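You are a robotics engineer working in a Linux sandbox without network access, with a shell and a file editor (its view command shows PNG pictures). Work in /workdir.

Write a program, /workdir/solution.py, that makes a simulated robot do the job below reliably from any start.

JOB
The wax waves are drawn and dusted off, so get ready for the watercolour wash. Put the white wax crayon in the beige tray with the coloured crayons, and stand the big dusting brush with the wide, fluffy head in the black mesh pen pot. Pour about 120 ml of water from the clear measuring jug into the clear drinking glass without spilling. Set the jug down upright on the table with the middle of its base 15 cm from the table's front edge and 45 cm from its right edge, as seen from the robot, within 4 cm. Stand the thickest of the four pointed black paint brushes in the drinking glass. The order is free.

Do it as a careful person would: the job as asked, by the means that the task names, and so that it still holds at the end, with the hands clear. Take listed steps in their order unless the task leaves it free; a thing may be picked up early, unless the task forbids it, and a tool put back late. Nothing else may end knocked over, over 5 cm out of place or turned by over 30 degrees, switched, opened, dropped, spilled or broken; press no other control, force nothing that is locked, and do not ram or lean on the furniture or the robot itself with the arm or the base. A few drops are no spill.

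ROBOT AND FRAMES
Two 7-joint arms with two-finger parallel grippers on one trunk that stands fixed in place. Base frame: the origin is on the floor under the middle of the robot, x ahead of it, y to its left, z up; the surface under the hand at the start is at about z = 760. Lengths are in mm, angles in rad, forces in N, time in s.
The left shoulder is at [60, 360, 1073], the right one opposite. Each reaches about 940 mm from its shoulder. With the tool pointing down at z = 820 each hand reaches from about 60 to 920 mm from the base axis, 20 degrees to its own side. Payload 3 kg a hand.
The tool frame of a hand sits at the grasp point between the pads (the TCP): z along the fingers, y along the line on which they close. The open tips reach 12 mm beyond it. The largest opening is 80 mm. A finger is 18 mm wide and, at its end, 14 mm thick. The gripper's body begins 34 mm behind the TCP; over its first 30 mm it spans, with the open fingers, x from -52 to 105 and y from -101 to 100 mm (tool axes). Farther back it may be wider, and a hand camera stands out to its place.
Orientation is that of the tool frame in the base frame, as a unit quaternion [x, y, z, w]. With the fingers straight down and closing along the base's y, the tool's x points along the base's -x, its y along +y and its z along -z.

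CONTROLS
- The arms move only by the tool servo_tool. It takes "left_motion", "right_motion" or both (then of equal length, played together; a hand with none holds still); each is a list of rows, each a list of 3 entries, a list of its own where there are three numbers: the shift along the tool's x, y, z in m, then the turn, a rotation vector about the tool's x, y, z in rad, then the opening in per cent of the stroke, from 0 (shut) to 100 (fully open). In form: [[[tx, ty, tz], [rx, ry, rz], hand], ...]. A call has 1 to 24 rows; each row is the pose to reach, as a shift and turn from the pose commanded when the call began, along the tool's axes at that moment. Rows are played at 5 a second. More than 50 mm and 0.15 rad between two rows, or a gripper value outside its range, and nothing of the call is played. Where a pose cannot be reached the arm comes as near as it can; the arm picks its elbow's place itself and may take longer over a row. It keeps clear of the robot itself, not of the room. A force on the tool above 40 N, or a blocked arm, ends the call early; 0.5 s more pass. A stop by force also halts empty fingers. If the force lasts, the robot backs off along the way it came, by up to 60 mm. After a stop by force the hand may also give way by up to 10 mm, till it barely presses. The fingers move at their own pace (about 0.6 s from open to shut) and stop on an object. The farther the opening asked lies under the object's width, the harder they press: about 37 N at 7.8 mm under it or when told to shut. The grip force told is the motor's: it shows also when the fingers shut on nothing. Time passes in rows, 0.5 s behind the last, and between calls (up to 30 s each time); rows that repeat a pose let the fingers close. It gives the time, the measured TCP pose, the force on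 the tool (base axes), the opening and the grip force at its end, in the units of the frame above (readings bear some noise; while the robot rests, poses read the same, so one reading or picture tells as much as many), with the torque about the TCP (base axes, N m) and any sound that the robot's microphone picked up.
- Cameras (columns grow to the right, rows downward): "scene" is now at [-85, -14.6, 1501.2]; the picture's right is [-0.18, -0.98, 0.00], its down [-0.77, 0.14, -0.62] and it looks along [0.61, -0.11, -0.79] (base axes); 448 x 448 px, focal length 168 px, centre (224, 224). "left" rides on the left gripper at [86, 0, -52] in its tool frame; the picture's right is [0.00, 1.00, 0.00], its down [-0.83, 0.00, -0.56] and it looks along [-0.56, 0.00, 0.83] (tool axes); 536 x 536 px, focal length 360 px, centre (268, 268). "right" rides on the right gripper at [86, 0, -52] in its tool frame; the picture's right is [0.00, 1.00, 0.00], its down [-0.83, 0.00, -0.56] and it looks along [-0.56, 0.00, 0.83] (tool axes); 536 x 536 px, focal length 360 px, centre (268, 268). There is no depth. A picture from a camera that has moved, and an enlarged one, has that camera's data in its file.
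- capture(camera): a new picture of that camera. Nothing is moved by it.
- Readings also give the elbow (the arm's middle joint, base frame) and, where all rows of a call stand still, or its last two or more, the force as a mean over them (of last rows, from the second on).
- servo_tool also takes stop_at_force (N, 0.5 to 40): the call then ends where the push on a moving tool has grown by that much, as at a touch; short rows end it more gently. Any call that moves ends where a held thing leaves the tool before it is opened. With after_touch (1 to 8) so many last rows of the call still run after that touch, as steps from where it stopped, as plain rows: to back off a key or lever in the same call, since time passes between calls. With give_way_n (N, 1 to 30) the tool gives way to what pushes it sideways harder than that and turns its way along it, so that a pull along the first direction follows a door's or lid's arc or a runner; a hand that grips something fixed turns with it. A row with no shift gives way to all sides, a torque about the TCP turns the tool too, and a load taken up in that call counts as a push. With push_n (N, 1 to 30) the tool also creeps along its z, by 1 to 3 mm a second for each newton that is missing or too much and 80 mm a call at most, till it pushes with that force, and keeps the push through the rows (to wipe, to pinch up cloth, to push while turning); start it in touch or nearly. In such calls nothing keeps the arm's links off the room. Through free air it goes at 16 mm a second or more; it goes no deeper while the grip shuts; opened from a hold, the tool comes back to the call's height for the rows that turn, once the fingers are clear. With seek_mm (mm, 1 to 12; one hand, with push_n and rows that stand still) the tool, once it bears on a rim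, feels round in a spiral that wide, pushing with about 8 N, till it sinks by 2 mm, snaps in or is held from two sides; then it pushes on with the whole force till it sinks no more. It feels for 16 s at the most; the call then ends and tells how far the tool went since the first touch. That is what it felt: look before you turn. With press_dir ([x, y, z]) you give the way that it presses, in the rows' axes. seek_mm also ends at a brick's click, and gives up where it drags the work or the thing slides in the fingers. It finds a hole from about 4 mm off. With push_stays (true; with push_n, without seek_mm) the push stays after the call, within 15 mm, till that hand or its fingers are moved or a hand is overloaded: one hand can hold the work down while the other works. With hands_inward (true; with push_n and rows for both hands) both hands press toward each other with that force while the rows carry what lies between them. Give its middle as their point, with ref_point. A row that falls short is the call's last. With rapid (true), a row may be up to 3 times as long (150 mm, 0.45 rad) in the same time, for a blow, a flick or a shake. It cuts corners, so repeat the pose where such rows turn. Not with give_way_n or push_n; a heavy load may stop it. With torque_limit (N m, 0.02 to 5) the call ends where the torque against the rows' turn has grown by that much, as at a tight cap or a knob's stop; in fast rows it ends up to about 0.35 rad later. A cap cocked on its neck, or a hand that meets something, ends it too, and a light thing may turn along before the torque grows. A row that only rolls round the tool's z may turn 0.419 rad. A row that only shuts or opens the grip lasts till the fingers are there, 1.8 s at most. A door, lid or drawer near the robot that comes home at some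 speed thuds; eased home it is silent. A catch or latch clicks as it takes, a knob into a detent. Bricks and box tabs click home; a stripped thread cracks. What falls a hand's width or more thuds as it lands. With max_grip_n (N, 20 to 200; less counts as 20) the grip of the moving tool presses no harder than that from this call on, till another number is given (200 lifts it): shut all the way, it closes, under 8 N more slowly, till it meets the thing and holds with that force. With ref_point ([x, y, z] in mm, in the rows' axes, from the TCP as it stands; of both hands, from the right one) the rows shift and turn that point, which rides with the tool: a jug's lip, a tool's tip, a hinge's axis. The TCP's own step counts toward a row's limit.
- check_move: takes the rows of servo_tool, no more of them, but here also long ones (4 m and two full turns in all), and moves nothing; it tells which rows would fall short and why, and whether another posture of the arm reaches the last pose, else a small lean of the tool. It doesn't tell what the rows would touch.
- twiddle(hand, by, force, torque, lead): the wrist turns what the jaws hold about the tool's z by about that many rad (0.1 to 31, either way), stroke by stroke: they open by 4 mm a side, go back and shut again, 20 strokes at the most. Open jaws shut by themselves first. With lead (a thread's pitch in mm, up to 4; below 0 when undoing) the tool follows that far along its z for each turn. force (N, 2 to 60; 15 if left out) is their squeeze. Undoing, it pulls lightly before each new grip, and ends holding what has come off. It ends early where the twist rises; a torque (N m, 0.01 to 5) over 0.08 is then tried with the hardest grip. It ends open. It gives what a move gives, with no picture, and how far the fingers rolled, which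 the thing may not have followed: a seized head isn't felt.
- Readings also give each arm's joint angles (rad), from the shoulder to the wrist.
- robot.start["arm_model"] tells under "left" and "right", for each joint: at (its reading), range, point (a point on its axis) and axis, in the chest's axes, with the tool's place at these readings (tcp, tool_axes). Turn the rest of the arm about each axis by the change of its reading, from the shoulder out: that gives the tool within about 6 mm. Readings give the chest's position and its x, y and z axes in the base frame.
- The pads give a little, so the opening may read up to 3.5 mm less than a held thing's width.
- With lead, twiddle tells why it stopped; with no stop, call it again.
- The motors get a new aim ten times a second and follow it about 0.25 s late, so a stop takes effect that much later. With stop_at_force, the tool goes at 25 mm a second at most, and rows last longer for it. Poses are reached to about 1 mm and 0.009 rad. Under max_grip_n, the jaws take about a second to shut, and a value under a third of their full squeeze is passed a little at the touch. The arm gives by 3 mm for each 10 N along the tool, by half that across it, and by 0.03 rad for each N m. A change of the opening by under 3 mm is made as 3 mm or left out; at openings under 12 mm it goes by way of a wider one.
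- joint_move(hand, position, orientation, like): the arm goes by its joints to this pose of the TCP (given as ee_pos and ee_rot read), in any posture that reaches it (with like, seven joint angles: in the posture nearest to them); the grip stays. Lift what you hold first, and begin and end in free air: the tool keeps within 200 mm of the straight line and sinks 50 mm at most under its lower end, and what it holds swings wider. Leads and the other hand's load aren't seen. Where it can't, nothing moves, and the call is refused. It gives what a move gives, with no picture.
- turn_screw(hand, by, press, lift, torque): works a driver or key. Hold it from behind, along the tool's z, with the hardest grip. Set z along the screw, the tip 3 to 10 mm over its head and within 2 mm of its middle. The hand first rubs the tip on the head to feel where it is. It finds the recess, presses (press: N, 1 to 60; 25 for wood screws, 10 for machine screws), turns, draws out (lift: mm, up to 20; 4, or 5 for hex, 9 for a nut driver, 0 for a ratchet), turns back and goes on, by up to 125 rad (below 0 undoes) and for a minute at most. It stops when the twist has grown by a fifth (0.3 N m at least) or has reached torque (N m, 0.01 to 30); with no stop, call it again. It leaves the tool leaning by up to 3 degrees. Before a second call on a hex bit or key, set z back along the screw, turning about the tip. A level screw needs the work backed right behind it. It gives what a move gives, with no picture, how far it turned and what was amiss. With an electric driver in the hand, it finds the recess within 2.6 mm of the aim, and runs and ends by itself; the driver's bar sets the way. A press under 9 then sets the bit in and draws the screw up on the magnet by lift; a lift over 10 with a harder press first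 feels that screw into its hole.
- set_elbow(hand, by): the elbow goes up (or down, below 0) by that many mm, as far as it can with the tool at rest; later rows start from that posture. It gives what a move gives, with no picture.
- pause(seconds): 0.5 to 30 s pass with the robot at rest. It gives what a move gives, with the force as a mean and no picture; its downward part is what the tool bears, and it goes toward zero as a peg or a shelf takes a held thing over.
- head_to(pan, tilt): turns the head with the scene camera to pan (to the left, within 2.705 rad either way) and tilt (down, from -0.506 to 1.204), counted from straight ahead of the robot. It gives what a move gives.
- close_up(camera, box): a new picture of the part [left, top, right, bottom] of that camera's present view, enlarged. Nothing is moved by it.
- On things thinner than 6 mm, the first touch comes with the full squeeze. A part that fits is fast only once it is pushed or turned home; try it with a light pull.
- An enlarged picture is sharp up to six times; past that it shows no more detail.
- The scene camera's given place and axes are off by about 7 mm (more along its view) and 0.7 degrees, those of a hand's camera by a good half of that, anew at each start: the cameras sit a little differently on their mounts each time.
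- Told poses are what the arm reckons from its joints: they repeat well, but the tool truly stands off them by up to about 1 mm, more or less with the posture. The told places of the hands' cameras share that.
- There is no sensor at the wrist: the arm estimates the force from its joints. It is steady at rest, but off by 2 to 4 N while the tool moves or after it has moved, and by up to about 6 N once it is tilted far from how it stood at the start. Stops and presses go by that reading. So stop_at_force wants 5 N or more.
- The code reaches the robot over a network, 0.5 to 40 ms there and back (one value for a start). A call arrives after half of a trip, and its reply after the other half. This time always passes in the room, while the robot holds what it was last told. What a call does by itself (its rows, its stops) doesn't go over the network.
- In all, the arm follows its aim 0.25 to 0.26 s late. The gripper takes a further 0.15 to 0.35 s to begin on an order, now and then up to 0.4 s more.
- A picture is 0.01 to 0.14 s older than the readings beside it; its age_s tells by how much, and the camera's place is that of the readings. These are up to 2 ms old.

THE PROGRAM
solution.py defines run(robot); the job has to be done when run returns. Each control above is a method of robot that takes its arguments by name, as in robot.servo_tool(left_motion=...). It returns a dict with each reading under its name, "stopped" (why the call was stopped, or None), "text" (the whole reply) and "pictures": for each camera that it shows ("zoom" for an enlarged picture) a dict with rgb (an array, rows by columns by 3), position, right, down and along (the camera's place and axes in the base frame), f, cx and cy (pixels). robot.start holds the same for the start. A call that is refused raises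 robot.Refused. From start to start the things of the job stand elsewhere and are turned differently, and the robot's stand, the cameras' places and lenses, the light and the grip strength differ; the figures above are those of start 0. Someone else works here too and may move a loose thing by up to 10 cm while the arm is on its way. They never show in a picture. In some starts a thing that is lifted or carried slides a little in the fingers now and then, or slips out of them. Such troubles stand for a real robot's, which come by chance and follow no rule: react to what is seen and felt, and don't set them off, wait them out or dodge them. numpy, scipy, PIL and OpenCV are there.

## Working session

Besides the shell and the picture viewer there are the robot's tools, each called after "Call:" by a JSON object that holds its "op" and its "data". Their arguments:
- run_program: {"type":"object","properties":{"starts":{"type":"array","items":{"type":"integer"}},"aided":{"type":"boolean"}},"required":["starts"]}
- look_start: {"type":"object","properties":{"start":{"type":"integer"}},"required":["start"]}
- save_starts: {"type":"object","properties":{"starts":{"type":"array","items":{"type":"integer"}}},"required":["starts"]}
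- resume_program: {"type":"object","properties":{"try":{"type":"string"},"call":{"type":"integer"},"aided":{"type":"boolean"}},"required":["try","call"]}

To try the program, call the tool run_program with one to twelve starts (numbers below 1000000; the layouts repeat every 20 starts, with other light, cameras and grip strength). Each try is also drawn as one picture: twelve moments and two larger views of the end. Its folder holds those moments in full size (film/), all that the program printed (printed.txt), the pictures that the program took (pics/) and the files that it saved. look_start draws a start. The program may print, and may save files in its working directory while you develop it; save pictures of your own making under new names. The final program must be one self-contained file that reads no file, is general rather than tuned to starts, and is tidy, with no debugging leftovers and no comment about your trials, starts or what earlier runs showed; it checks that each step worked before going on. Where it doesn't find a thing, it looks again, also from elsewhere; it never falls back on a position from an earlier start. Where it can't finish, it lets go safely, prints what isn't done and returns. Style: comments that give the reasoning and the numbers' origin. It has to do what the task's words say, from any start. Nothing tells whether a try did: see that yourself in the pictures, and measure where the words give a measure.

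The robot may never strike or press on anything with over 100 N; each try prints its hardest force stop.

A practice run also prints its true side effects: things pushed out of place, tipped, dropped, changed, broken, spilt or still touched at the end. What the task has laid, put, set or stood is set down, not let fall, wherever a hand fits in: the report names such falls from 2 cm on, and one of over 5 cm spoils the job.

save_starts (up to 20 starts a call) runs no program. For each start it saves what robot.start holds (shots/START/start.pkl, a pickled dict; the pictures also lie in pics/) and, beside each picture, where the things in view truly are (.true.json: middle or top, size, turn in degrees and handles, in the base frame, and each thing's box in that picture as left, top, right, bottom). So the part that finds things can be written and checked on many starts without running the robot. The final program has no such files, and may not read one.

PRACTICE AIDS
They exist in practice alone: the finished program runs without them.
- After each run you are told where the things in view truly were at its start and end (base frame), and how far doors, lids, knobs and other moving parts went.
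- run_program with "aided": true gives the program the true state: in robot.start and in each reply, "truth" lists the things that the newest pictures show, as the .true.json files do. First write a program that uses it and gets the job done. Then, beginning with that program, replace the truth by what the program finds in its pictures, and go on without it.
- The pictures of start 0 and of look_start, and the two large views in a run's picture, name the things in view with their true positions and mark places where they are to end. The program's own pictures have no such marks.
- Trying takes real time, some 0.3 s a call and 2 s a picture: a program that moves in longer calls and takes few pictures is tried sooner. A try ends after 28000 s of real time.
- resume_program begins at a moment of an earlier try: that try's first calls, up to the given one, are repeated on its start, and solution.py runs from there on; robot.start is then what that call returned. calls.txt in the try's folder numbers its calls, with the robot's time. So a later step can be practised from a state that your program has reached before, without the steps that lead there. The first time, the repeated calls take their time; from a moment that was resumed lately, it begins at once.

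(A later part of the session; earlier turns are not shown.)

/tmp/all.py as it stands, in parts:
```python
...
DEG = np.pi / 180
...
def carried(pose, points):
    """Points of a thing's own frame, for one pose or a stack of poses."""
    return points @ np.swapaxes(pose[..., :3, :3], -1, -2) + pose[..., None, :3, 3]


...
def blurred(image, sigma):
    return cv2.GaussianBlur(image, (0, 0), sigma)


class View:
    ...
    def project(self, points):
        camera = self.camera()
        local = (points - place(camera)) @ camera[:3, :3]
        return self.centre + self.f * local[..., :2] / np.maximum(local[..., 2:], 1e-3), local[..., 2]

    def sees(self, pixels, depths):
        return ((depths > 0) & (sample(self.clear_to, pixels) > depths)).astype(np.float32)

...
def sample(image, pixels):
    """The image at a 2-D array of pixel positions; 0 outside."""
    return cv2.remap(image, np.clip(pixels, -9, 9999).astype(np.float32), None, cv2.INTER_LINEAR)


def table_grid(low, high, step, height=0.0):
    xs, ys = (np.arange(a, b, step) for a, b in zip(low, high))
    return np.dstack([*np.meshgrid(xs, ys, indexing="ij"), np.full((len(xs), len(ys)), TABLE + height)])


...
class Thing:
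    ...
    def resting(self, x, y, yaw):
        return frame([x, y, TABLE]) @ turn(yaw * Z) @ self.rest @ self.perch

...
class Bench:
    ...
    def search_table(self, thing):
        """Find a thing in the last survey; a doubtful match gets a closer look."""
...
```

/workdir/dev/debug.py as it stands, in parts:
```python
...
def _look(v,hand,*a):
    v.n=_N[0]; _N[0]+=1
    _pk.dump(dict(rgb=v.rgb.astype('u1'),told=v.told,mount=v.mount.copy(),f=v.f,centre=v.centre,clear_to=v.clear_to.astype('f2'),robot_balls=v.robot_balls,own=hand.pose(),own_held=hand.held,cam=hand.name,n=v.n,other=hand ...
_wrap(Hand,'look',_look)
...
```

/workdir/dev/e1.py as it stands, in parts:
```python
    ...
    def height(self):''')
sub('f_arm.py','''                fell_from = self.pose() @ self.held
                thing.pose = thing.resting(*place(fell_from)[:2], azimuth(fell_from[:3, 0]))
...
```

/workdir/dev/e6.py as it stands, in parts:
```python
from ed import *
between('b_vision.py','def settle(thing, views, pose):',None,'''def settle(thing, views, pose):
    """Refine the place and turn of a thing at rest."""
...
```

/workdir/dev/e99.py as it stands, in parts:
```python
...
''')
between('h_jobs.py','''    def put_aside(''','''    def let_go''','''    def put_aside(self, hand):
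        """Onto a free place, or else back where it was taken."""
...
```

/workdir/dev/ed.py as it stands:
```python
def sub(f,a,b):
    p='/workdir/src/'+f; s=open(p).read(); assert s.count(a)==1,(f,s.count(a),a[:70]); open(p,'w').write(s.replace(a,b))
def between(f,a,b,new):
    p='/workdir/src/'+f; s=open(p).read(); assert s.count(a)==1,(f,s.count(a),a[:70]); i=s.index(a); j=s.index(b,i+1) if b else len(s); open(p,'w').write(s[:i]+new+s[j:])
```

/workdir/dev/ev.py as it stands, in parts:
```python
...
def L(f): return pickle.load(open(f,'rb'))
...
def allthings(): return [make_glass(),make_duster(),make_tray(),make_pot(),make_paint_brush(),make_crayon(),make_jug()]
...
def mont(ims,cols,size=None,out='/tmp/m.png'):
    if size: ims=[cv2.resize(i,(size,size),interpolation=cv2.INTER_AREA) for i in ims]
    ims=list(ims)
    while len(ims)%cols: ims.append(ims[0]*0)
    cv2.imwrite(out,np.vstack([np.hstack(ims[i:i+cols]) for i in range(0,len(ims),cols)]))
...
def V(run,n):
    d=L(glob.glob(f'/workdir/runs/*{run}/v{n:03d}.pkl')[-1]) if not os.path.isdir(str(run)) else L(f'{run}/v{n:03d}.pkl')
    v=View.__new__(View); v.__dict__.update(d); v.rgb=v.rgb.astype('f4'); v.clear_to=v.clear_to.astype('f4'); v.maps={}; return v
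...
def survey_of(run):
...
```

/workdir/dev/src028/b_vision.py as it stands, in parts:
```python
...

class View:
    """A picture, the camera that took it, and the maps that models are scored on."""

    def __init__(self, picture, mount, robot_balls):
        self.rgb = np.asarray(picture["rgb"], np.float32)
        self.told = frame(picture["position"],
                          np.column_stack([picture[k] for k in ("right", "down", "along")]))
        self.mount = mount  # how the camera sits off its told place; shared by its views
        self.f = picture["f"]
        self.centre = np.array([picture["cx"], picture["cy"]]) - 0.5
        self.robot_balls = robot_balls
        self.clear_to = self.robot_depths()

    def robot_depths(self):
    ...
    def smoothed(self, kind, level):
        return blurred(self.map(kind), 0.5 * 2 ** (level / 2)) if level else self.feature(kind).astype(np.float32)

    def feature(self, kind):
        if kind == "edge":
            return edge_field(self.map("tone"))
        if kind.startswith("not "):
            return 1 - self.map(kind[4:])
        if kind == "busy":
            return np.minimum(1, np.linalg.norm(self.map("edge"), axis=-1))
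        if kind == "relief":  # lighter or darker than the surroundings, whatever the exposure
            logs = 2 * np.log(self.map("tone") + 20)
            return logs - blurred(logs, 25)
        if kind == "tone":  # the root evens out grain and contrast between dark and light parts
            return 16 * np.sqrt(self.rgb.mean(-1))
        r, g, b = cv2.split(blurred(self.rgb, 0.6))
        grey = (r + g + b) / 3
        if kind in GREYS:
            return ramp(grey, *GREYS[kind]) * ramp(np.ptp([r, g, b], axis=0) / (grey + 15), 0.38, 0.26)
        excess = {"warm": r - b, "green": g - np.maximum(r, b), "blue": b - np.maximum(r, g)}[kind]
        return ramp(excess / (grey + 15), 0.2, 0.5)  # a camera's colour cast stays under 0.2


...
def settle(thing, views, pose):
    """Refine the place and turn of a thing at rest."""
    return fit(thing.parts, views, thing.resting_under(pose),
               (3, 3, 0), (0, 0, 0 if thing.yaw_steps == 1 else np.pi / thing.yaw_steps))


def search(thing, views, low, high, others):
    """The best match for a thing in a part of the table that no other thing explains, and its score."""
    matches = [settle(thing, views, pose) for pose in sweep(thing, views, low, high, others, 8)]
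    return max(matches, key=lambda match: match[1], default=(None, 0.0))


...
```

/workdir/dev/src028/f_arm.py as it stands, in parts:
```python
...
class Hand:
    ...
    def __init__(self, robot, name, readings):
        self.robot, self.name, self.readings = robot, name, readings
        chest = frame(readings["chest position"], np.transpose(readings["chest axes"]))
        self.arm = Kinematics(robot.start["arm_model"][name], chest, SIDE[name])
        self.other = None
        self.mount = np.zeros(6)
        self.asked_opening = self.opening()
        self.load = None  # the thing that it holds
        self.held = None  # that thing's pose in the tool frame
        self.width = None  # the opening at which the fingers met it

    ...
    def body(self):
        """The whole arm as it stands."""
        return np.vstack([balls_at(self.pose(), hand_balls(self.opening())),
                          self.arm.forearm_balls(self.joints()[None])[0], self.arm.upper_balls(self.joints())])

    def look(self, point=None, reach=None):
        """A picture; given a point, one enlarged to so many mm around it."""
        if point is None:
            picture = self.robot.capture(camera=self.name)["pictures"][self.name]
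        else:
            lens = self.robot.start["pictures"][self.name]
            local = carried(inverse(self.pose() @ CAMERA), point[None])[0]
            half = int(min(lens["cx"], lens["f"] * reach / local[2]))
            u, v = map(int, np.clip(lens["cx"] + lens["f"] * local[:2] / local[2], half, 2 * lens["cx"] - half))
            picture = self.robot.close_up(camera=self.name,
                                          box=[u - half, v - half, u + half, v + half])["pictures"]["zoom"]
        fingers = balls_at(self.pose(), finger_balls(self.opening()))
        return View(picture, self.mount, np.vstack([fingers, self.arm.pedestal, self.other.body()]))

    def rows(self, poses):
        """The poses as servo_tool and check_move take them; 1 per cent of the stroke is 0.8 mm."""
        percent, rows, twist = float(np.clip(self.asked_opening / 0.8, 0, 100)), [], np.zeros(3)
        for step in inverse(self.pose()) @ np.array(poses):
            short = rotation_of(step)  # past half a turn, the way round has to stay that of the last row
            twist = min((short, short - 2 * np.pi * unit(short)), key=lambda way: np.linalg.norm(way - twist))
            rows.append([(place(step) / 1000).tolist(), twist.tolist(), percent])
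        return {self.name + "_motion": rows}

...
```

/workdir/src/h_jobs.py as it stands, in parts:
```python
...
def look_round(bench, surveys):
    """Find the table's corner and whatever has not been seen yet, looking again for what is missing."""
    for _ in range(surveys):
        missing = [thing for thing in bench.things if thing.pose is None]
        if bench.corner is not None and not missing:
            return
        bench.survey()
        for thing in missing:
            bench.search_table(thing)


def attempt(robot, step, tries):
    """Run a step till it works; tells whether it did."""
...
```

```bash
cd /workdir/dev
grep -nE "survey|table|dusting" ../runs/032_start243/log.txt | cut -c1-150; echo; tail -5 ../runs/032_start246/log.txt | cut -c1-150; tail -3 ../runs/032_start246/calls.txt; ls -la --time-style=full-iso ../runs/032_start246 | grep -v "v0[0-3]"; cat ../runs/032_start246/printed.txt; grep -h " end " ../runs/032_*/log.txt; dmesg 2>/dev/null | tail -5; free -m; cat /sys/fs/cgroup/memory.events /sys/fs/cgroup/memory.max /sys/fs/cgroup/memory.peak 2>/dev/null; df -h /workdir /tmp; du -sh ../runs
```

```text
1:[59|26] survey 7 (272.0,-799.4,760.0 y0 t0)
2:[65|26] table tray True (347.2,271.5,760.0 y-69 t0) [1.04 1.04 1.03]
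3:[68|26] table pen pot True (529.2,252.6,760.0 y0 t0) [0.88 0.87 0.43]
4:[74|26] table jug True (389.0,-310.6,760.0 y72 t0) [0.68 0.68 0.47]
5:[77|26] table glass True (477.1,-45.6,760.0 y0 t0) [0.59 0.32 0.3 ]
7:[135|53] spot dusting brush [7] False (349.4,-43.3,770.0 y71 t3) same 0.67 other 0.5
9:[154|62] spot dusting brush [8] False (349.4,-43.3,770.0 y71 t3) same 0.66 other 0.42
10:[157|62] spot dusting brush [7, 8] False (349.4,-43.3,770.0 y71 t3) same 0.65 other 0.44
12:[170|67] spot dusting brush [9] False (349.4,-43.3,770.0 y71 t3) same 0.63 other 0.49
13:[178|67] spot dusting brush [7, 8, 9] False (349.4,-43.3,770.0 y71 t3) same 0.65 other 0.45
14:[178|67] table dusting brush False None [0.65 0.65 0.52]
15:[195|67] table thick paint brush True (564.6,-15.5,766.0 y-87 t0) [0.86 0.85 0.8 ]
16:[206|67] table white crayon True (737.4,3.1,767.0 y94 t0) [0.9  0.73 0.71]
17:[283|114] survey 7 (272.0,-799.4,760.0 y0 t0)
19:[309|127] spot dusting brush [17] False (349.8,-43.5,770.0 y71 t3) same 0.65 other 0.49
21:[326|136] spot dusting brush [18] False (349.8,-43.5,770.0 y71 t3) same 0.69 other 0.52
22:[327|136] spot dusting brush [17, 18] False (349.8,-43.5,770.0 y71 t3) same 0.66 other 0.47
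24:[338|142] spot dusting brush [19] False (349.8,-43.5,770.0 y71 t3) same 0.69 other 0.44
25:[340|142] spot dusting brush [17, 18, 19] False (349.8,-43.5,770.0 y71 t3) same 0.66 other 0.47
26:[340|142] table dusting brush False None [0.65 0.65 0.53]
27:[403|177] survey 7 (272.0,-799.4,760.0 y0 t0)
29:[432|190] spot dusting brush [27] False (349.4,-43.1,770.0 y71 t3) same 0.65 other 0.49
31:[447|199] spot dusting brush [28] False (349.4,-43.1,770.0 y71 t3) same 0.66 other 0.46
32:[448|199] spot dusting brush [27, 28] False (349.4,-43.1,770.0 y71 t3) same 0.63 other 0.45
34:[458|204] spot dusting brush [29] False (349.4,-43.1,770.0 y71 t3) same 0.63 other 0.5
35:[459|204] spot dusting brush [27, 28, 29] False (349.4,-43.1,770.0 y71 t3) same 0.63 other 0.43
36:[459|204] table dusting brush False None [0.63 0.59 0.52]
119:[1886|548] survey 7 (272.0,-799.4,760.0 y0 t0)
121:[1917|564] spot dusting brush [78] False (349.6,-41.7,770.0 y70 t3) same 0.68 other 0.5
123:[1935|574] spot dusting brush [79] False (349.6,-41.7,770.0 y70 t3) same 0.50 other 0.49
124:[1935|574] spot dusting brush [78, 79] False (349.6,-41.7,770.0 y70 t3) same 0.59 other 0.44
126:[1955|586] spot dusting brush [80] False (349.6,-41.7,770.0 y70 t3) same 0.65 other 0.41
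127:[1956|586] spot dusting brush [78, 79, 80] False (349.6,-41.7,770.0 y70 t3) same 0.61 other 0.43
128:[1956|586] table dusting brush False None [0.6  0.58 0.49]

[1346|310] best right 10 (1.6, 0) 66 (458.3,-367.5,903.6 y-151 t1) [ 0.  -0.1 -0.   2.7 -0.   0.5 -0.5]
[1358|316] best left 18 (1.9, 0) 39 (229.6,-107.7,1093.0 y135 t26) [ 0.  -0.9  1.2  2.5  0.9  0.8 -0.1]
[1360|316] hold jug 46 True 0.68 [-0.3  0.5 -0. ] [ 0.2 -0.8 -1.2] (419.7,-299.8,791.1 y-61 t0)
[1377|324] felt right 8.1 (460.1,-367.5,873.9 y-150 t1) [-1.7, 1.7, -0.5]
[1388|329] spot jug [47] True (423.4,-300.4,760.0 y-60 t0) same 0.54 other 0.36
175 329.1 s close_up
176 331.4 s check_move
177 334.4 s servo_tool
total 68840
drwxr-xr-x   4 agent agent    4096 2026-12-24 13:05:36.701975352 +0000 .
drwxr-xr-x 155 agent agent    4096 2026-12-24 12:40:59.366041698 +0000 ..
-rw-r--r--   1 agent agent    3792 1970-01-01 00:00:00.000000000 +0000 calls.txt
drwxr-xr-x   2 agent agent    4096 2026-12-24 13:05:36.677975353 +0000 film
-rw-r--r--   1 agent agent  972494 1970-01-01 00:00:00.000000000 +0000 film.png
-rw-r--r--   1 agent agent    6458 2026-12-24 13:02:39.417983314 +0000 log.txt
drwxr-xr-x   2 agent agent    4096 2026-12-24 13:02:38.713201533 +0000 pics
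-rw-r--r--   1 agent agent     103 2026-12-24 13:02:39.417983314 +0000 printed.txt
-rw-r--r--   1 agent agent  107325 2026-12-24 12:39:30.438001512 +0000 solution.py
-rw-r--r--   1 agent agent 1442418 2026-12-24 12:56:22.074000260 +0000 v040.pkl
-rw-r--r--   1 agent agent 1442418 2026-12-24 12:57:44.347095479 +0000 v041.pkl
-rw-r--r--   1 agent agent 1442418 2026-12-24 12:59:00.542879950 +0000 v042.pkl
-rw-r--r--   1 agent agent 1442418 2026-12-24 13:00:06.911809280 +0000 v043.pkl
-rw-r--r--   1 agent agent 1442418 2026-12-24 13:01:00.978746247 +0000 v044.pkl
-rw-r--r--   1 agent agent 1442418 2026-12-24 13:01:03.629591307 +0000 v045.pkl
-rw-r--r--   1 agent agent 1442418 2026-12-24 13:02:10.733336824 +0000 v046.pkl
-rw-r--r--   1 agent agent 1442418 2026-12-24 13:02:38.736007719 +0000 v047.pkl
The glass holds about 122 ml.
The jug stands 153 mm from the front edge and 449 mm from the right one.
[1744|446] end 349 MB 77
[1668|433] end 349 MB 67
[1669|420] end 345 MB 70
[1973|596] end 351 MB 97
[1718|511] end 345 MB 78
[1639|423] end 345 MB 67
[1649|416] end 353 MB 70
[1726|441] end 351 MB 75
[1728|440] end 343 MB 71
[1626|418] end 352 MB 64
[1711|436] end 344 MB 75
               total        used        free      shared  buff/cache   available
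Mem:            3984         502        2671          13        1051        3481
Swap:              0           0           0
Filesystem      Size  Used Avail Use% Mounted on
/dev/vda        252G   15G   67G  18% /
/dev/vda        252G   15G   67G  18% /
13G	../runs
```

View /tmp/m.png

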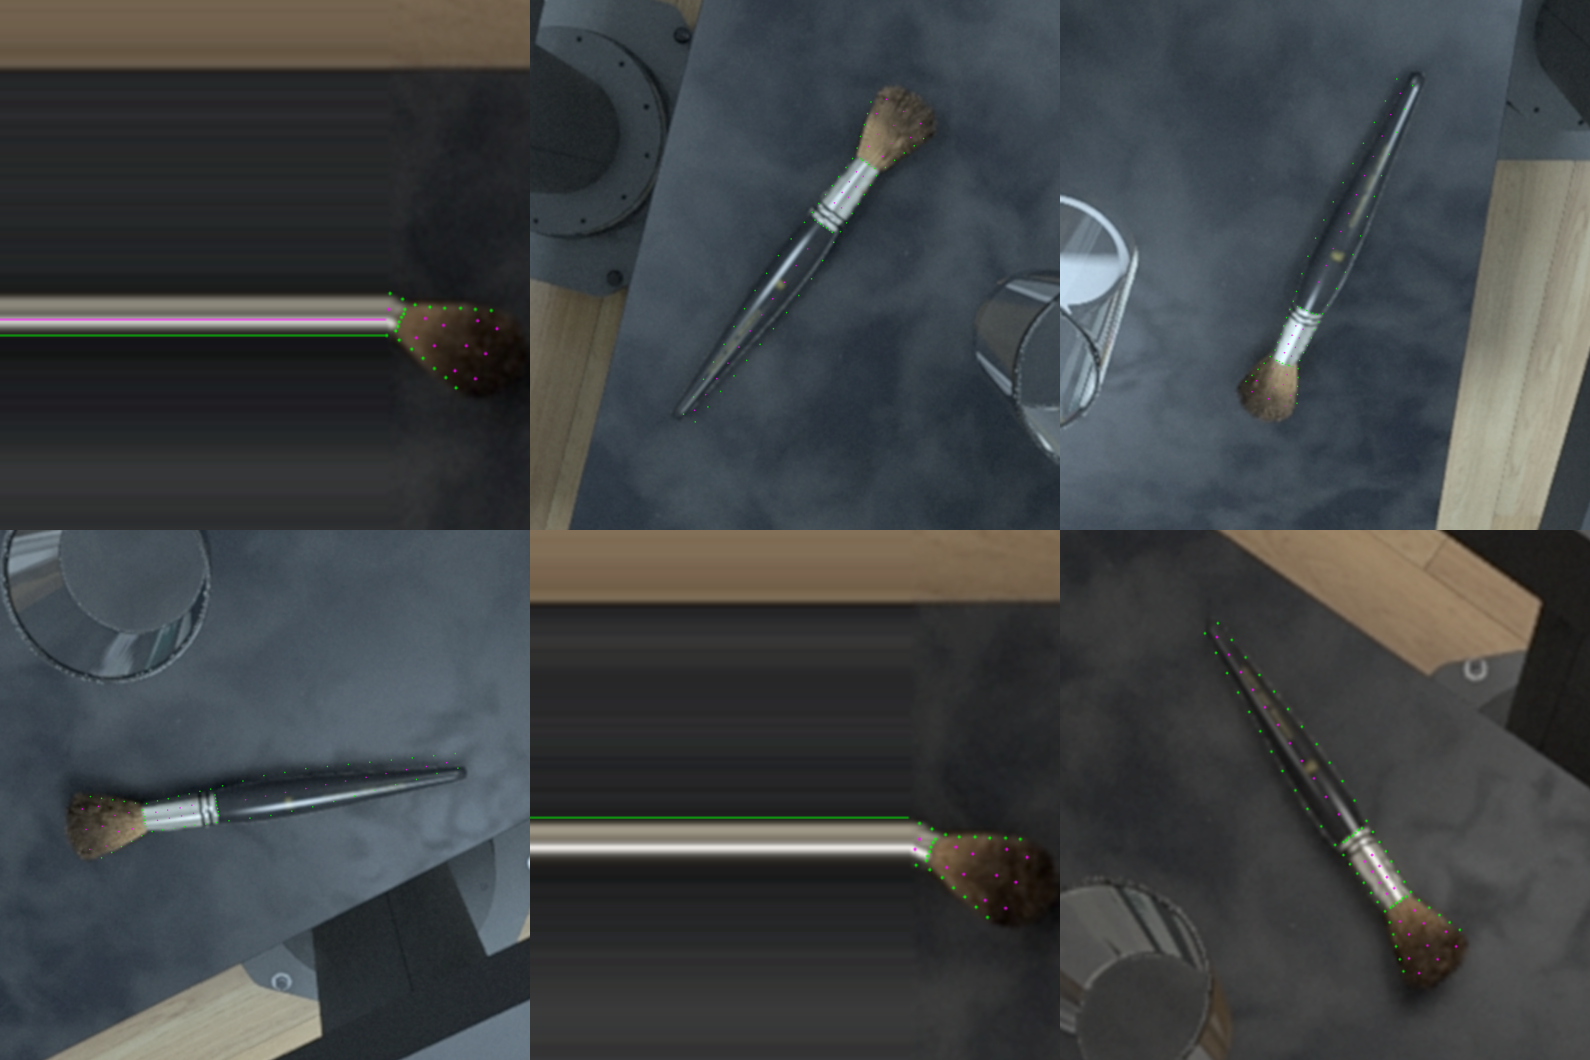

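```bash
cd /workdir/dev; cat > t51.py <<'EOF'
from ev import *
def cast(rgb):
    px=cv2.resize(rgb,(67,67),interpolation=cv2.INTER_AREA).reshape(-1,3)
    px=px[(px.max(1)<245)&(px.min(1)>15)]
    t=np.log(px/px.mean(1,keepdims=True)); c=np.zeros(3)
    for w in (.25,.2,.15,.1,.07):
        c=np.median(t[np.linalg.norm(t-c,axis=1)<w],0)
    return c,np.median(t,0)
out=[]
for d in sorted(glob.glob('/workdir/runs/019_*')+glob.glob('/workdir/runs/02[0458]_*')+glob.glob('/workdir/runs/03*')):
    r={'left':[],'right':[]}
    for f in sorted(glob.glob(d+'/v*.pkl'))[:22]:
        v=L(f); c,m=cast(v['rgb'].astype('f4')); r[v['cam']].append([c[0]-c[2],c[1]*1.5,m[0]-m[2]])
    for k in r:
        a=np.array(r[k]); out.append((np.median(a[:,0]),d[14:],k,a[:,0].min(),a[:,0].max(),np.median(a[:,1]),np.abs(a[:,2]-a[:,0]).max()))
    if '243' in d: print(np.array(r['right'])[:,0],np.array(r['left'])[:,0])
out.sort()
for o in out[:8]+out[len(out)//2:len(out)//2+2]+out[-8:]: print(o[1],o[2],*[f'{x:.2f}' for x in (o[0],*o[3:])])
print('min',sorted([(round(o[3],2),o[1][9:]) for o in out])[:12]); print('max',sorted([(round(o[4],2),o[1][9:]) for o in out])[-8:])
EOF
python t51.py
```

```text
[-0.32 -0.33 -0.36 -0.33 -0.32 -0.32 -0.32 -0.33 -0.35 -0.32 -0.31 -0.33 -0.32] [-0.01 -0.06 -0.03 -0.03 -0.01 -0.06 -0.04 -0.03 -0.01]
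032_start243 right -0.32 -0.36 -0.31 0.02 0.04
030_start226 left -0.21 -0.26 -0.14 0.01 0.04
032_start249 left -0.20 -0.24 -0.14 0.01 0.03
030_start224 right -0.16 -0.16 -0.09 0.00 0.01
032_start245 left -0.14 -0.19 -0.12 0.01 0.03
032_start250 left -0.11 -0.14 -0.06 -0.01 0.02
025_start211 left -0.11 -0.13 -0.06 -0.00 0.05
028_start217 left -0.11 -0.16 -0.07 -0.01 0.02
020_start119 right -0.02 -0.05 0.00 -0.01 0.01
019_start101 right -0.02 -0.07 -0.01 -0.00 0.02
025_start209 right 0.08 0.03 0.09 0.01 0.03
030_start231 left 0.09 0.07 0.12 -0.00 0.05
024_start205 right 0.11 0.08 0.13 0.02 0.03
020_start135 left 0.13 0.11 0.15 -0.02 0.01
032_start251 right 0.14 0.11 0.15 -0.04 0.05
019_start107 right 0.14 0.12 0.15 -0.01 0.01
032_start255 left 0.14 0.12 0.16 -0.01 0.01
030_start230 right 0.16 0.12 0.17 -0.02 0.03
min [(np.float32(-0.36), '243'), (np.float32(-0.26), '226'), (np.float32(-0.24), '249'), (np.float32(-0.19), '245'), (np.float32(-0.16), '217'), (np.float32(-0.16), '224'), (np.float32(-0.14), '118'), (np.float32(-0.14), '204'), (np.float32(-0.14), '250'), (np.float32(-0.13), '116'), (np.float32(-0.13), '211'), (np.float32(-0.13), '211')]
max [(np.float32(0.12), '209'), (np.float32(0.12), '231'), (np.float32(0.13), '205'), (np.float32(0.15), '107'), (np.float32(0.15), '135'), (np.float32(0.15), '251'), (np.float32(0.16), '255'), (np.float32(0.17), '230')]
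```

```bash
cd /workdir/dev; cat > t52.py <<'EOF'
from ev import *
out=[]
for d in sorted(glob.glob('/workdir/runs/019_*')+glob.glob('/workdir/runs/02[0458]_*')+glob.glob('/workdir/runs/03*')):
    for n in (1,4):
        v=V(d,n); g=v.rgb.mean(-1)
        pts=table_grid((400,-300),(560,0),6) if n==1 else table_grid((400,-100),(560,200),6)
        px,dep=v.project(pts); ok=v.sees(px,dep)>0
        tb=sample(g,px)[ok]; hp=np.abs(sample(g-blurred(g,1.5),px.round())[ok])
        gr=np.hypot(*np.gradient(g)); gr2=np.hypot(*np.gradient(blurred(g,1.5)))
        out.append((d[14:],v.cam,np.median(tb),np.percentile(tb,90),np.percentile(g,99.5),np.median(hp),np.percentile(gr,99.7)/np.percentile(gr2,99.7)))
for cam in ('left','right'):
  for i,name in enumerate(('table','table90','white','grain','sharp')):
    o=sorted([(x[2+i],x[0][9:]) for x in out if x[1]==cam])
    print(cam,name,' '.join(f'{a:.1f}({b})' for a,b in o[:4]),'...',f'{o[len(o)//2][0]:.1f}','...',' '.join(f'{a:.1f}({b})' for a,b in o[-4:]))
EOF
python t52.py; for t in tray "pen pot" jug glass "dusting brush" "thick paint brush" "white crayon"; do echo -n "$t: "; grep -H "table $t " ../runs/02[0458]_*/log.txt ../runs/03*/log.txt | grep -v 243 | sed -E 's/.*start([0-9]+).*\[([0-9.]+) .*\]$/\2(\1)/' | sort | head -7 | tr '\n' ' '; echo; done
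```

```text
left table 28.3(103) 29.3(227) 29.8(235) 29.9(101) ... 39.3 ... 48.5(228) 49.5(213) 54.5(231) 56.3(241)
left table90 35.4(103) 37.3(227) 37.6(101) 39.3(223) ... 52.1 ... 195.9(222) 201.3(113) 205.5(206) 213.6(213)
left white 171.3(227) 177.0(103) 181.0(101) 185.0(235) ... 215.0 ... 248.3(228) 250.7(213) 255.0(231) 255.0(241)
left grain 0.4(209) 0.5(237) 0.5(248) 0.5(211) ... 0.9 ... 1.6(245) 1.6(103) 2.0(246) 2.1(206)
left sharp 1.7(228) 1.7(101) 1.8(106) 1.8(250) ... 2.3 ... 3.2(227) 3.3(206) 3.5(234) 3.5(112)
right table 32.8(201) 39.6(235) 40.6(203) 40.7(213) ... 51.2 ... 58.7(251) 59.6(247) 60.0(254) 61.4(105)
right table90 40.7(201) 47.7(235) 48.4(203) 49.7(213) ... 64.9 ... 77.8(202) 78.4(212) 79.8(112) 80.3(209)
right white 195.0(201) 219.3(110) 220.7(234) 223.0(118) ... 251.7 ... 255.0(249) 255.0(251) 255.0(254) 255.0(255)
right grain 0.5(205) 0.5(213) 0.5(101) 0.5(113) ... 0.9 ... 1.5(221) 1.5(224) 1.5(109) 1.6(233)
right sharp 1.6(231) 1.6(250) 1.6(240) 1.6(237) ... 2.2 ... 2.8(242) 2.8(218) 2.8(206) 3.0(118)
tray: 0.9(206) 0.91(246) 0.92(112) 0.93(227) 0.93(232) 0.94(247) 0.95(200) 
pen pot: 0.74(246) 0.75(233) 0.75(249) 0.76(229) 0.79(251) 0.8(201) 0.8(208) 
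jug: 0.29(219) 0.3(219) 0.45(219) 0.54(222) 0.57(202) 0.58(224) 0.58(250) 
glass: 0.51(212) 0.54(231) 0.54(254) 0.56(215) 0.56(228) 0.56(233) 0.56(236) 
dusting brush: 0.8(215) 0.8(223) 0.8(226) 0.8(245) 0.81(211) 0.81(248) 0.81(249) 
thick paint brush: 0.8(245) 0.81(136) 0.82(205) 0.82(227) 0.83(216) 0.83(225) 0.83(233) 
white crayon: 0.73(203) 0.85(212) 0.88(215) 0.88(237) 0.89(241) 0.89(245) 0.9(135) 
```

```bash
cd /workdir/dev; python - <<'EOF'
from ed import *
sub('b_vision.py','''class View:
    """A picture, the camera that took it, and the maps that models are scored on."""

    def __init__(self, picture, mount, robot_balls):
        self.rgb = np.asarray(picture["rgb"], np.float32)
''','''def tint(picture):
    """The median colour, which is the camera's cast: table, paper, walls and robot are all grey or white."""
    pixels = cv2.resize(np.float32(picture["rgb"]), (64, 64), interpolation=cv2.INTER_AREA).reshape(-1, 3) + 1
    return np.median(pixels / pixels.mean(1, keepdims=True), 0)


class View:
    """A picture without its colour cast, the camera that took it, and the maps that models are scored on."""

    def __init__(self, picture, cast, mount, robot_balls):
        self.rgb = np.float32(picture["rgb"]) / cast
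        self.rgb = np.minimum(self.rgb, 255 / cast.max())  # what is overexposed stays white
''')
sub('b_vision.py','''  # a camera's colour cast stays under 0.2''','''  # the light tints grey things by less''')
sub('f_arm.py','''        self.mount = np.zeros(6)
''','''        self.mount = np.zeros(6)
        self.tints = []  # of its pictures so far
''')
sub('f_arm.py','''        return View(picture, self.mount, np.vstack([fingers, self.arm.pedestal, self.other.body()]))
''','''        self.tints.append(tint(picture))
        return View(picture, np.median(self.tints, 0), self.mount,
                    np.vstack([fingers, self.arm.pedestal, self.other.body()]))
''')
EOF
cat > t53.py <<'EOF'
"stress test: score at the true pose in survey views under changed camera looks"
from ev import *
import re
runs=sorted(glob.glob('/workdir/runs/03*'))[::1]
def alter(rgb,gain=1,cast=0,blur=0,noise=0):
    x=rgb*gain*np.array([1+cast/2,1,1-cast/2],'f4')
    if blur: x=blurred(x,blur)
    if noise: x=x+np.random.default_rng(1).normal(0,noise,x.shape)
    return x.clip(0,255).round().astype('f4')
cases={'raw':None,'wb':{},'dark':dict(gain=.6),'bright':dict(gain=1.5),'blue':dict(cast=-.35),'red':dict(cast=.35),'blur':dict(blur=.9),'noise':dict(noise=5)}
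res={}
for d in runs:
    log=open(d+'/log.txt').read(); vs=survey_of(d[14:])[0]; raw=[v.rgb for v in vs]
    P={}
    for t in allthings():
        m=re.search(rf'(?:table {t.name} True|spot {t.name} \S+ \w+) \(([-\d.]+),([-\d.]+),[\d.]+ y([-\d]+)',log); P[t.name]=t.resting(float(m[1]),float(m[2]),float(m[3])*DEG)
    for name,kw in cases.items():
        View.smoothed.cache_clear(); tints={'left':[],'right':[]}
        for v,r in zip(vs,raw):
            if kw is None: v.rgb=r; continue
            x=alter(r,**kw); tints[v.cam].append(tint({'rgb':x})); c=np.median(tints[v.cam],0); v.rgb=np.minimum(x/c,255/c.max())
        for t in allthings(): res.setdefault((t.name,name),[]).append((settle(t,vs,P[t.name])[1],d[-3:]))
for t in allthings():
    print(f'{t.name:18s}{t.least_score}',' | '.join(f'{n} {min(res[t.name,n])[0]:.2f}({min(res[t.name,n])[1]}) {np.median([a for a,b in res[t.name,n]]):.2f}' for n in cases))
EOF
time python t53.py
```

```text
glass             0.45 raw 0.54(254) 0.62 | wb 0.54(254) 0.62 | dark 0.53(254) 0.61 | bright 0.55(254) 0.63 | blue 0.54(254) 0.62 | red 0.54(254) 0.62 | blur 0.51(254) 0.59 | noise 0.48(254) 0.57
dusting brush     0.76 raw 0.74(226) 0.88 | wb 0.83(248) 0.88 | dark 0.63(248) 0.76 | bright 0.86(254) 0.91 | blue 0.83(248) 0.88 | red 0.84(248) 0.88 | blur 0.83(246) 0.88 | noise 0.80(248) 0.86
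tray              0.68 raw 0.92(246) 0.99 | wb 0.92(246) 0.99 | dark 0.73(227) 0.85 | bright 0.90(246) 0.98 | blue 0.91(246) 0.99 | red 0.91(246) 0.99 | blur 0.90(227) 0.99 | noise 0.91(246) 0.99
pen pot           0.58 raw 0.73(246) 0.84 | wb 0.73(246) 0.84 | dark 0.73(233) 0.84 | bright 0.73(246) 0.83 | blue 0.73(246) 0.84 | red 0.73(246) 0.84 | blur 0.72(249) 0.86 | noise 0.70(233) 0.82
thick paint brush 0.78 raw 0.80(245) 0.86 | wb 0.80(245) 0.86 | dark 0.72(227) 0.79 | bright 0.80(245) 0.85 | blue 0.80(245) 0.86 | red 0.80(245) 0.86 | blur 0.82(245) 0.87 | noise 0.80(245) 0.84
white crayon      0.83 raw 0.88(237) 0.92 | wb 0.88(237) 0.92 | dark 0.81(227) 0.88 | bright 0.70(241) 0.88 | blue 0.84(241) 0.91 | red 0.85(241) 0.91 | blur 0.82(237) 0.88 | noise 0.87(237) 0.91
jug               0.45 raw 0.58(224) 0.65 | wb 0.58(224) 0.65 | dark 0.58(224) 0.65 | bright 0.59(250) 0.66 | blue 0.58(224) 0.65 | red 0.58(224) 0.65 | blur 0.58(240) 0.64 | noise 0.53(250) 0.61
real	6m26.753s
user	6m25.705s
sys	0m0.820s
```

```bash
cd /workdir/dev; ls ../runs/032_start243/pics | head -5; cat > t54.py <<'EOF'
from ev import *
rows=[]
for d in sorted(glob.glob('/workdir/runs/019_*')+glob.glob('/workdir/runs/02[0458]_*')+glob.glob('/workdir/runs/03*')):
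    vs,corner,cr=survey_of(d[14:]); r={'left':[],'right':[]}
    pts=carried(cr,np.array([[x,y,-3] for x in range(-40,41,10) for y in (-25,-15,15,25)]))[None]
    for v in vs:
        px,dep=v.project(pts); ok=v.sees(px,dep)>0; g=v.rgb.mean(-1)
        r[v.cam].append([np.median(sample(g,px)[ok]) if ok.any() else np.nan,*np.percentile(g,[30,50,95,99])])
    rows.append((d[-3:],r))
for name,r in rows:
    if name in('103','227','241','231','201','243','240','105'): print(name,*[f'{k} paper {np.array(r[k])[:,0].round()} p30 {np.array(r[k])[:,1].round()} p95 {np.array(r[k])[:,3].round()}' for k in r])
for k in('left','right'):
    A=np.array([np.nanmedian(r[k],0) for n,r in rows]); A=A[~np.isnan(A[:,0])]; print(k,np.percentile(A,[0,10,50,90,100],axis=0).T.round(),np.corrcoef(np.log(A).T)[0])
EOF
python t54.py 2>&1 | grep -v Warn
```

```text
000_left.json
000_left.png
000_right.json
000_right.png
000_scene.json
  A=np.array([np.nanmedian(r[k],0) for n,r in rows]); A=A[~np.isnan(A[:,0])]; print(k,np.percentile(A,[0,10,50,90,100],axis=0).T.round(),np.corrcoef(np.log(A).T)[0])
103 left paper [ nan 167. 170. 164.] p30 [45. 28. 30. 28.] p95 [164. 169. 165. 163.] right paper [229.  nan  nan] p30 [41. 37. 38.] p95 [225. 183. 174.]
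105 left paper [ nan 199. 204. 203.] p30 [59. 39. 39. 37.] p95 [212. 200. 195. 201.] right paper [255.  nan  nan] p30 [59. 54. 56.] p95 [249. 222. 223.]
201 left paper [228. 224. 191. 201.] p30 [44. 38. 34. 33.] p95 [210. 216. 170. 187.] right paper [187.  nan  nan] p30 [29. 35. 37.] p95 [169. 149. 190.]
231 left paper [249. 252. 245. 218.] p30 [49. 49. 42. 38.] p95 [237. 252. 198. 217.] right paper [244.  nan  nan] p30 [46. 45. 54.] p95 [168. 176. 200.]
227 left paper [155. 156. 183. 178.] p30 [30. 28. 30. 28.] p95 [154. 152. 171. 172.] right paper [nan nan nan] p30 [41. 39. 43.] p95 [206. 158. 215.]
240 left paper [200. 185. 206. 199.] p30 [38. 35. 36. 34.] p95 [190. 183. 188. 194.] right paper [253.  nan  nan] p30 [46. 46. 42.] p95 [211. 172. 197.]
241 left paper [252. 255. 255. 255.] p30 [56. 54. 53. 48.] p95 [242. 254. 249. 246.] right paper [253.  nan  nan] p30 [48. 50. 48.] p95 [231. 207. 231.]
243 left paper [ nan 191. 182. 167.] p30 [44. 34. 31. 28.] p95 [162. 190. 168. 168.] right paper [245.  nan  nan] p30 [44. 36. 32.] p95 [242. 172. 163.]
left [[167. 183. 205. 228. 255.]
 [ 29.  32.  37.  43.  54.]
 [ 39.  46.  55.  67.  76.]
 [163. 176. 196. 217. 248.]
 [172. 188. 211. 232. 255.]] [1.   0.92 0.36 0.95 0.96]
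right [[187. 221. 243. 255. 255.]
 [ 33.  37.  45.  54.  58.]
 [ 41.  46.  56.  66.  72.]
 [169. 175. 203. 229. 255.]
 [202. 219. 242. 255. 255.]] [1.   0.64 0.66 0.6  0.8 ]
```

```bash
cd /workdir/dev; cat > t55.py <<'EOF'
from ev import *
R={'left':[],'right':[]}; ims=[]
for d in sorted(glob.glob('/workdir/runs/019_*')+glob.glob('/workdir/runs/02[0458]_*')+glob.glob('/workdir/runs/03*')):
    vs=[V(d,n) for n in range(7)]
    for k in R:
        s=cv2.imread(f'{d}/pics/000_{k}.png')[:,:,::-1]; t=tint({'rgb':s}); T=np.median([tint({'rgb':v.rgb}) for v in vs if v.cam==k],0)
        R[k].append([np.percentile(s.mean(-1),95),np.percentile(s.mean(-1),98),np.median([np.percentile(v.rgb.mean(-1),95) for v in vs if v.cam==k]),t[0]-t[2]-T[0]+T[2]])
        if '031_' in d: ims.append(s[:,:,::-1])
for k in R:
    A=np.array(R[k]); print(k,np.corrcoef(A[:,:3].T)[2],np.percentile(A,[0,50,100],axis=0).T,np.percentile(A[:,0]/A[:,2],[0,10,50,90,100]))
mont(ims[:12],6,260)
EOF
python t55.py
```

```text
left [0.74 0.75 1.  ] [[164.08 193.5  237.67]
 [168.67 204.83 248.33]
 [162.83 195.83 247.67]
 [ -0.     0.02   0.05]] [0.87 0.93 0.99 1.08 1.23]
right [0.75 0.64 1.  ] [[150.33 203.83 255.  ]
 [174.67 240.5  255.  ]
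 [154.   201.5  254.67]
 [ -0.02  -0.     0.01]] [0.79 0.91 1.   1.11 1.2 ]
```

View /tmp/m.png

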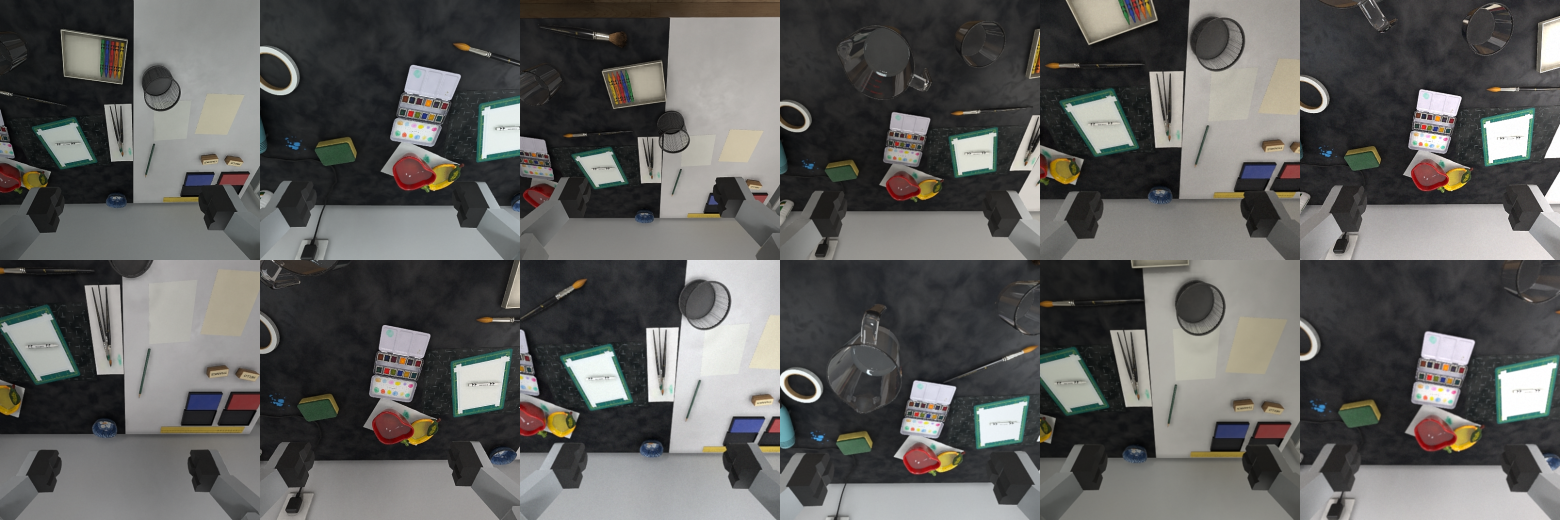

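```bash
cd /workdir/dev; python - <<'EOF'
from ed import *
between('b_vision.py','def tint(picture):','        self.told = ','''def cast_of(picture):
    """The factors by which a camera tints and dims red, green and blue, from a picture of the whole table.

    Table, wall and robot are colourless and fill most of it; paper, the lightest twentieth, should reach 200.
    """
    pixels = blurred(np.float32(picture["rgb"]), 1).reshape(-1, 3) + 1
    greys = pixels.mean(1, keepdims=True)
    return np.median(pixels / greys, 0) * np.clip(np.percentile(greys, 95) / 200, 0.4, 1)


class View:
    """A picture without its cast, the camera that took it, and the maps that models are scored on."""

    def __init__(self, picture, cast, mount, robot_balls):
        self.rgb = np.float32(np.minimum(picture["rgb"] / cast, 255 / cast.max()))  # what is overexposed stays white
''')
sub('f_arm.py','''        self.tints = []  # of its pictures so far
''','''        self.cast = cast_of(robot.start["pictures"][name])
''')
between('f_arm.py','        self.tints.append','\n    def rows','''        return View(picture, self.cast, self.mount, np.vstack([fingers, self.arm.pedestal, self.other.body()]))
''')
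sub('h_jobs.py','''            bench.search_table(thing)


def attempt''','''            if not bench.search_table(thing):
                thing.least_score *= 0.94  # it is there somewhere, and in a poor picture nothing matches as well


def attempt''')
EOF
sed -i "s/rgb=v.rgb.astype('u1')/rgb=v.rgb.clip(0,255).round().astype('u1')/" debug.py; sed -n 95,159p ../src/a_geometry.py; cat t31.py | head -50
```

```text
    a, b = np.asarray(a, float), np.asarray(b, float)
    count = int(np.ceil(np.linalg.norm(b - a) / (spacing or radius))) + 1
    return np.column_stack([np.linspace(a, b, count), np.full(count, float(radius))])


def balls_at(pose, balls):
    centres = carried(pose, balls[:, :3])
    return np.concatenate([centres, np.broadcast_to(balls[:, 3:], (*centres.shape[:-1], 1))], -1)


def gap(balls, obstacles):
    """The least free distance between a set of balls, or each of a stack of sets, and the obstacles."""
    distance, index = cKDTree(obstacles[:, :3]).query(balls[..., :3], k=3)
    return ((distance - obstacles[index, 3]).min(-1) - balls[..., 3]).min(-1)


def lowest(balls):
    """The height of their underside over the table."""
    return (balls[..., 2] - balls[..., 3]).min(-1) - TABLE


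# ------------------------------------------------------------------ the hand's shape

SIDE = {"left": 1, "right": -1}
CAMERA = frame([86, 0, -52]) @ turn(-34.16 * DEG * Y) @ turn(90 * DEG * Z)  # in the tool frame, as the robot tells it
DOWN = turn(np.pi * X)  # the fingers straight down, the tool's x along x
WRIST = 207  # from the TCP back to the level of the wrist's joints


def finger_balls(opening):
    """The fingers are 18 x 14 mm at the tip and twice as thick at the root."""
    return np.array([[x, side * (opening / 2 + out), z, r]
                     for side in (-1, 1) for x in (-3, 3)
                     for z, out, r in ((4, 6, 7.5), (-4, 6.5, 7.5), (-16, 14, 10), (-27, 19, 12))])


# The gripper's flat body, the wrist, the camera on its stalk, and the block on the other side.
PALM_BALLS = np.vstack([*(balls_along([0, -81, z], [0, 81, z], 23) for z in (-54, -72, -90)),
                        balls_along([0, 0, -140], [0, 0, -WRIST - 30], 52, 30),
                        balls_along([30, 0, -100], [80, 0, -80], 20), [[97, 0, -66, 27]],
                        balls_along([-38, 0, -56], [-38, 0, -74], 19)])


def hand_balls(*openings):
    return np.vstack([*map(finger_balls, openings), PALM_BALLS])


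def tip_height(pose):
    """Of the finger tips' lower corners over the table; they reach 12 mm past the TCP and 9 mm to its sides."""
    return pose[2, 3] + 12 * pose[2, 2] - 9 * abs(pose[2, 0]) - TABLE


def swing_and_yaw(pose):
    """Split a tool pose's turn into a yaw with the fingers straight down, and a swing from there."""
    axis = np.cross(-Z, pose[:3, 2])
    swing = unit(axis) * np.arctan2(np.linalg.norm(axis), -pose[2, 2])
    return swing, azimuth((turn(-swing) @ pose)[:3, 0])


def looking_at(target, distance, bearing, elevation):
    """The tool pose that puts the hand's camera at this bearing and elevation from a point."""
    outward = heading(bearing) * np.cos(elevation) + Z * np.sin(elevation)
    right = heading(bearing - np.pi / 2)
    return frame(target + outward * distance,
                 np.column_stack([right, np.cross(right, outward), -outward])) @ inverse(CAMERA)
"""jug planning: heights used"""
from t8 import *
rng=np.random.default_rng(int(sys.argv[3]))
for k in range(int(sys.argv[1]),int(sys.argv[2])):
    b=bench_for(k); t=time.time(); j=JugJob(b)
    b.duster.pose=DusterJob(b,b.duster,b.pot).standing(np.pi,35*DEG,-36,4); b.crayon.pose=b.tray.pose@frame([29,0,6])
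    if int(sys.argv[3]):
        for th in (b.glass,):
            for _ in range(50):
                p=frame(heading(rng.uniform(0,6.3))*rng.uniform(50,100))@th.pose
                if p[0,3]>b.corner[0,3]+45 and gap(balls_at(p,th.balls),b.obstacles([th]))>15: th.pose=p; break
    H=[]; r=b.route; b.route=lambda h,g,z:(h.load is b.jug and H.append(z),r(h,g,z))[1]
    h,i=j.approach(j.deliveries)
    if h is None: print(k,'NONE'); continue
    g=j.grasps()[i]; b.put(h,raised(g.tool,15)); h.load,h.held=j.thing,g.held
    c,p=j.deliveries(h,g.held); i=b.go_to_best(h,c+[0.3*apart(h.pose(),q[0])[1] for q in p],p)
    if i is None: print(k,'NODELIV'); continue
    out=f'{k} {h.name[0]} dir{azimuth(place(b.jug.pose)-place(b.glass.pose))/DEG:.0f} A{(i*15+180)%360-180} reach{j.path_costs(h,g.held,p[i:i+1])[0]:.1f} H{H[-1]:.0f}'
    w=j.watch_glass(h,p[i],lambda x:0); d=place(h.other.pose()@CAMERA)-place(b.glass.pose)
    out+=f' cam{abs(nearest_turn(azimuth(d)-i*15*DEG))/DEG:.0f} d{np.linalg.norm(d[:2]):.0f} z{d[2]:.0f} c{b.last[-1]}'
    b.park(h.other); c,p=j.places(h,g.held); i=b.go_to_best(h,c+[0.3*apart(h.pose(),q[0])[1] for q in p],p); out+=f' | H{H[-1]:.0f}'; j.watch(h,p[i],lambda x:0); out+=str(b.last[-2:])
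    print(out,f'{time.time()-t:.0f}s',flush=True)
```

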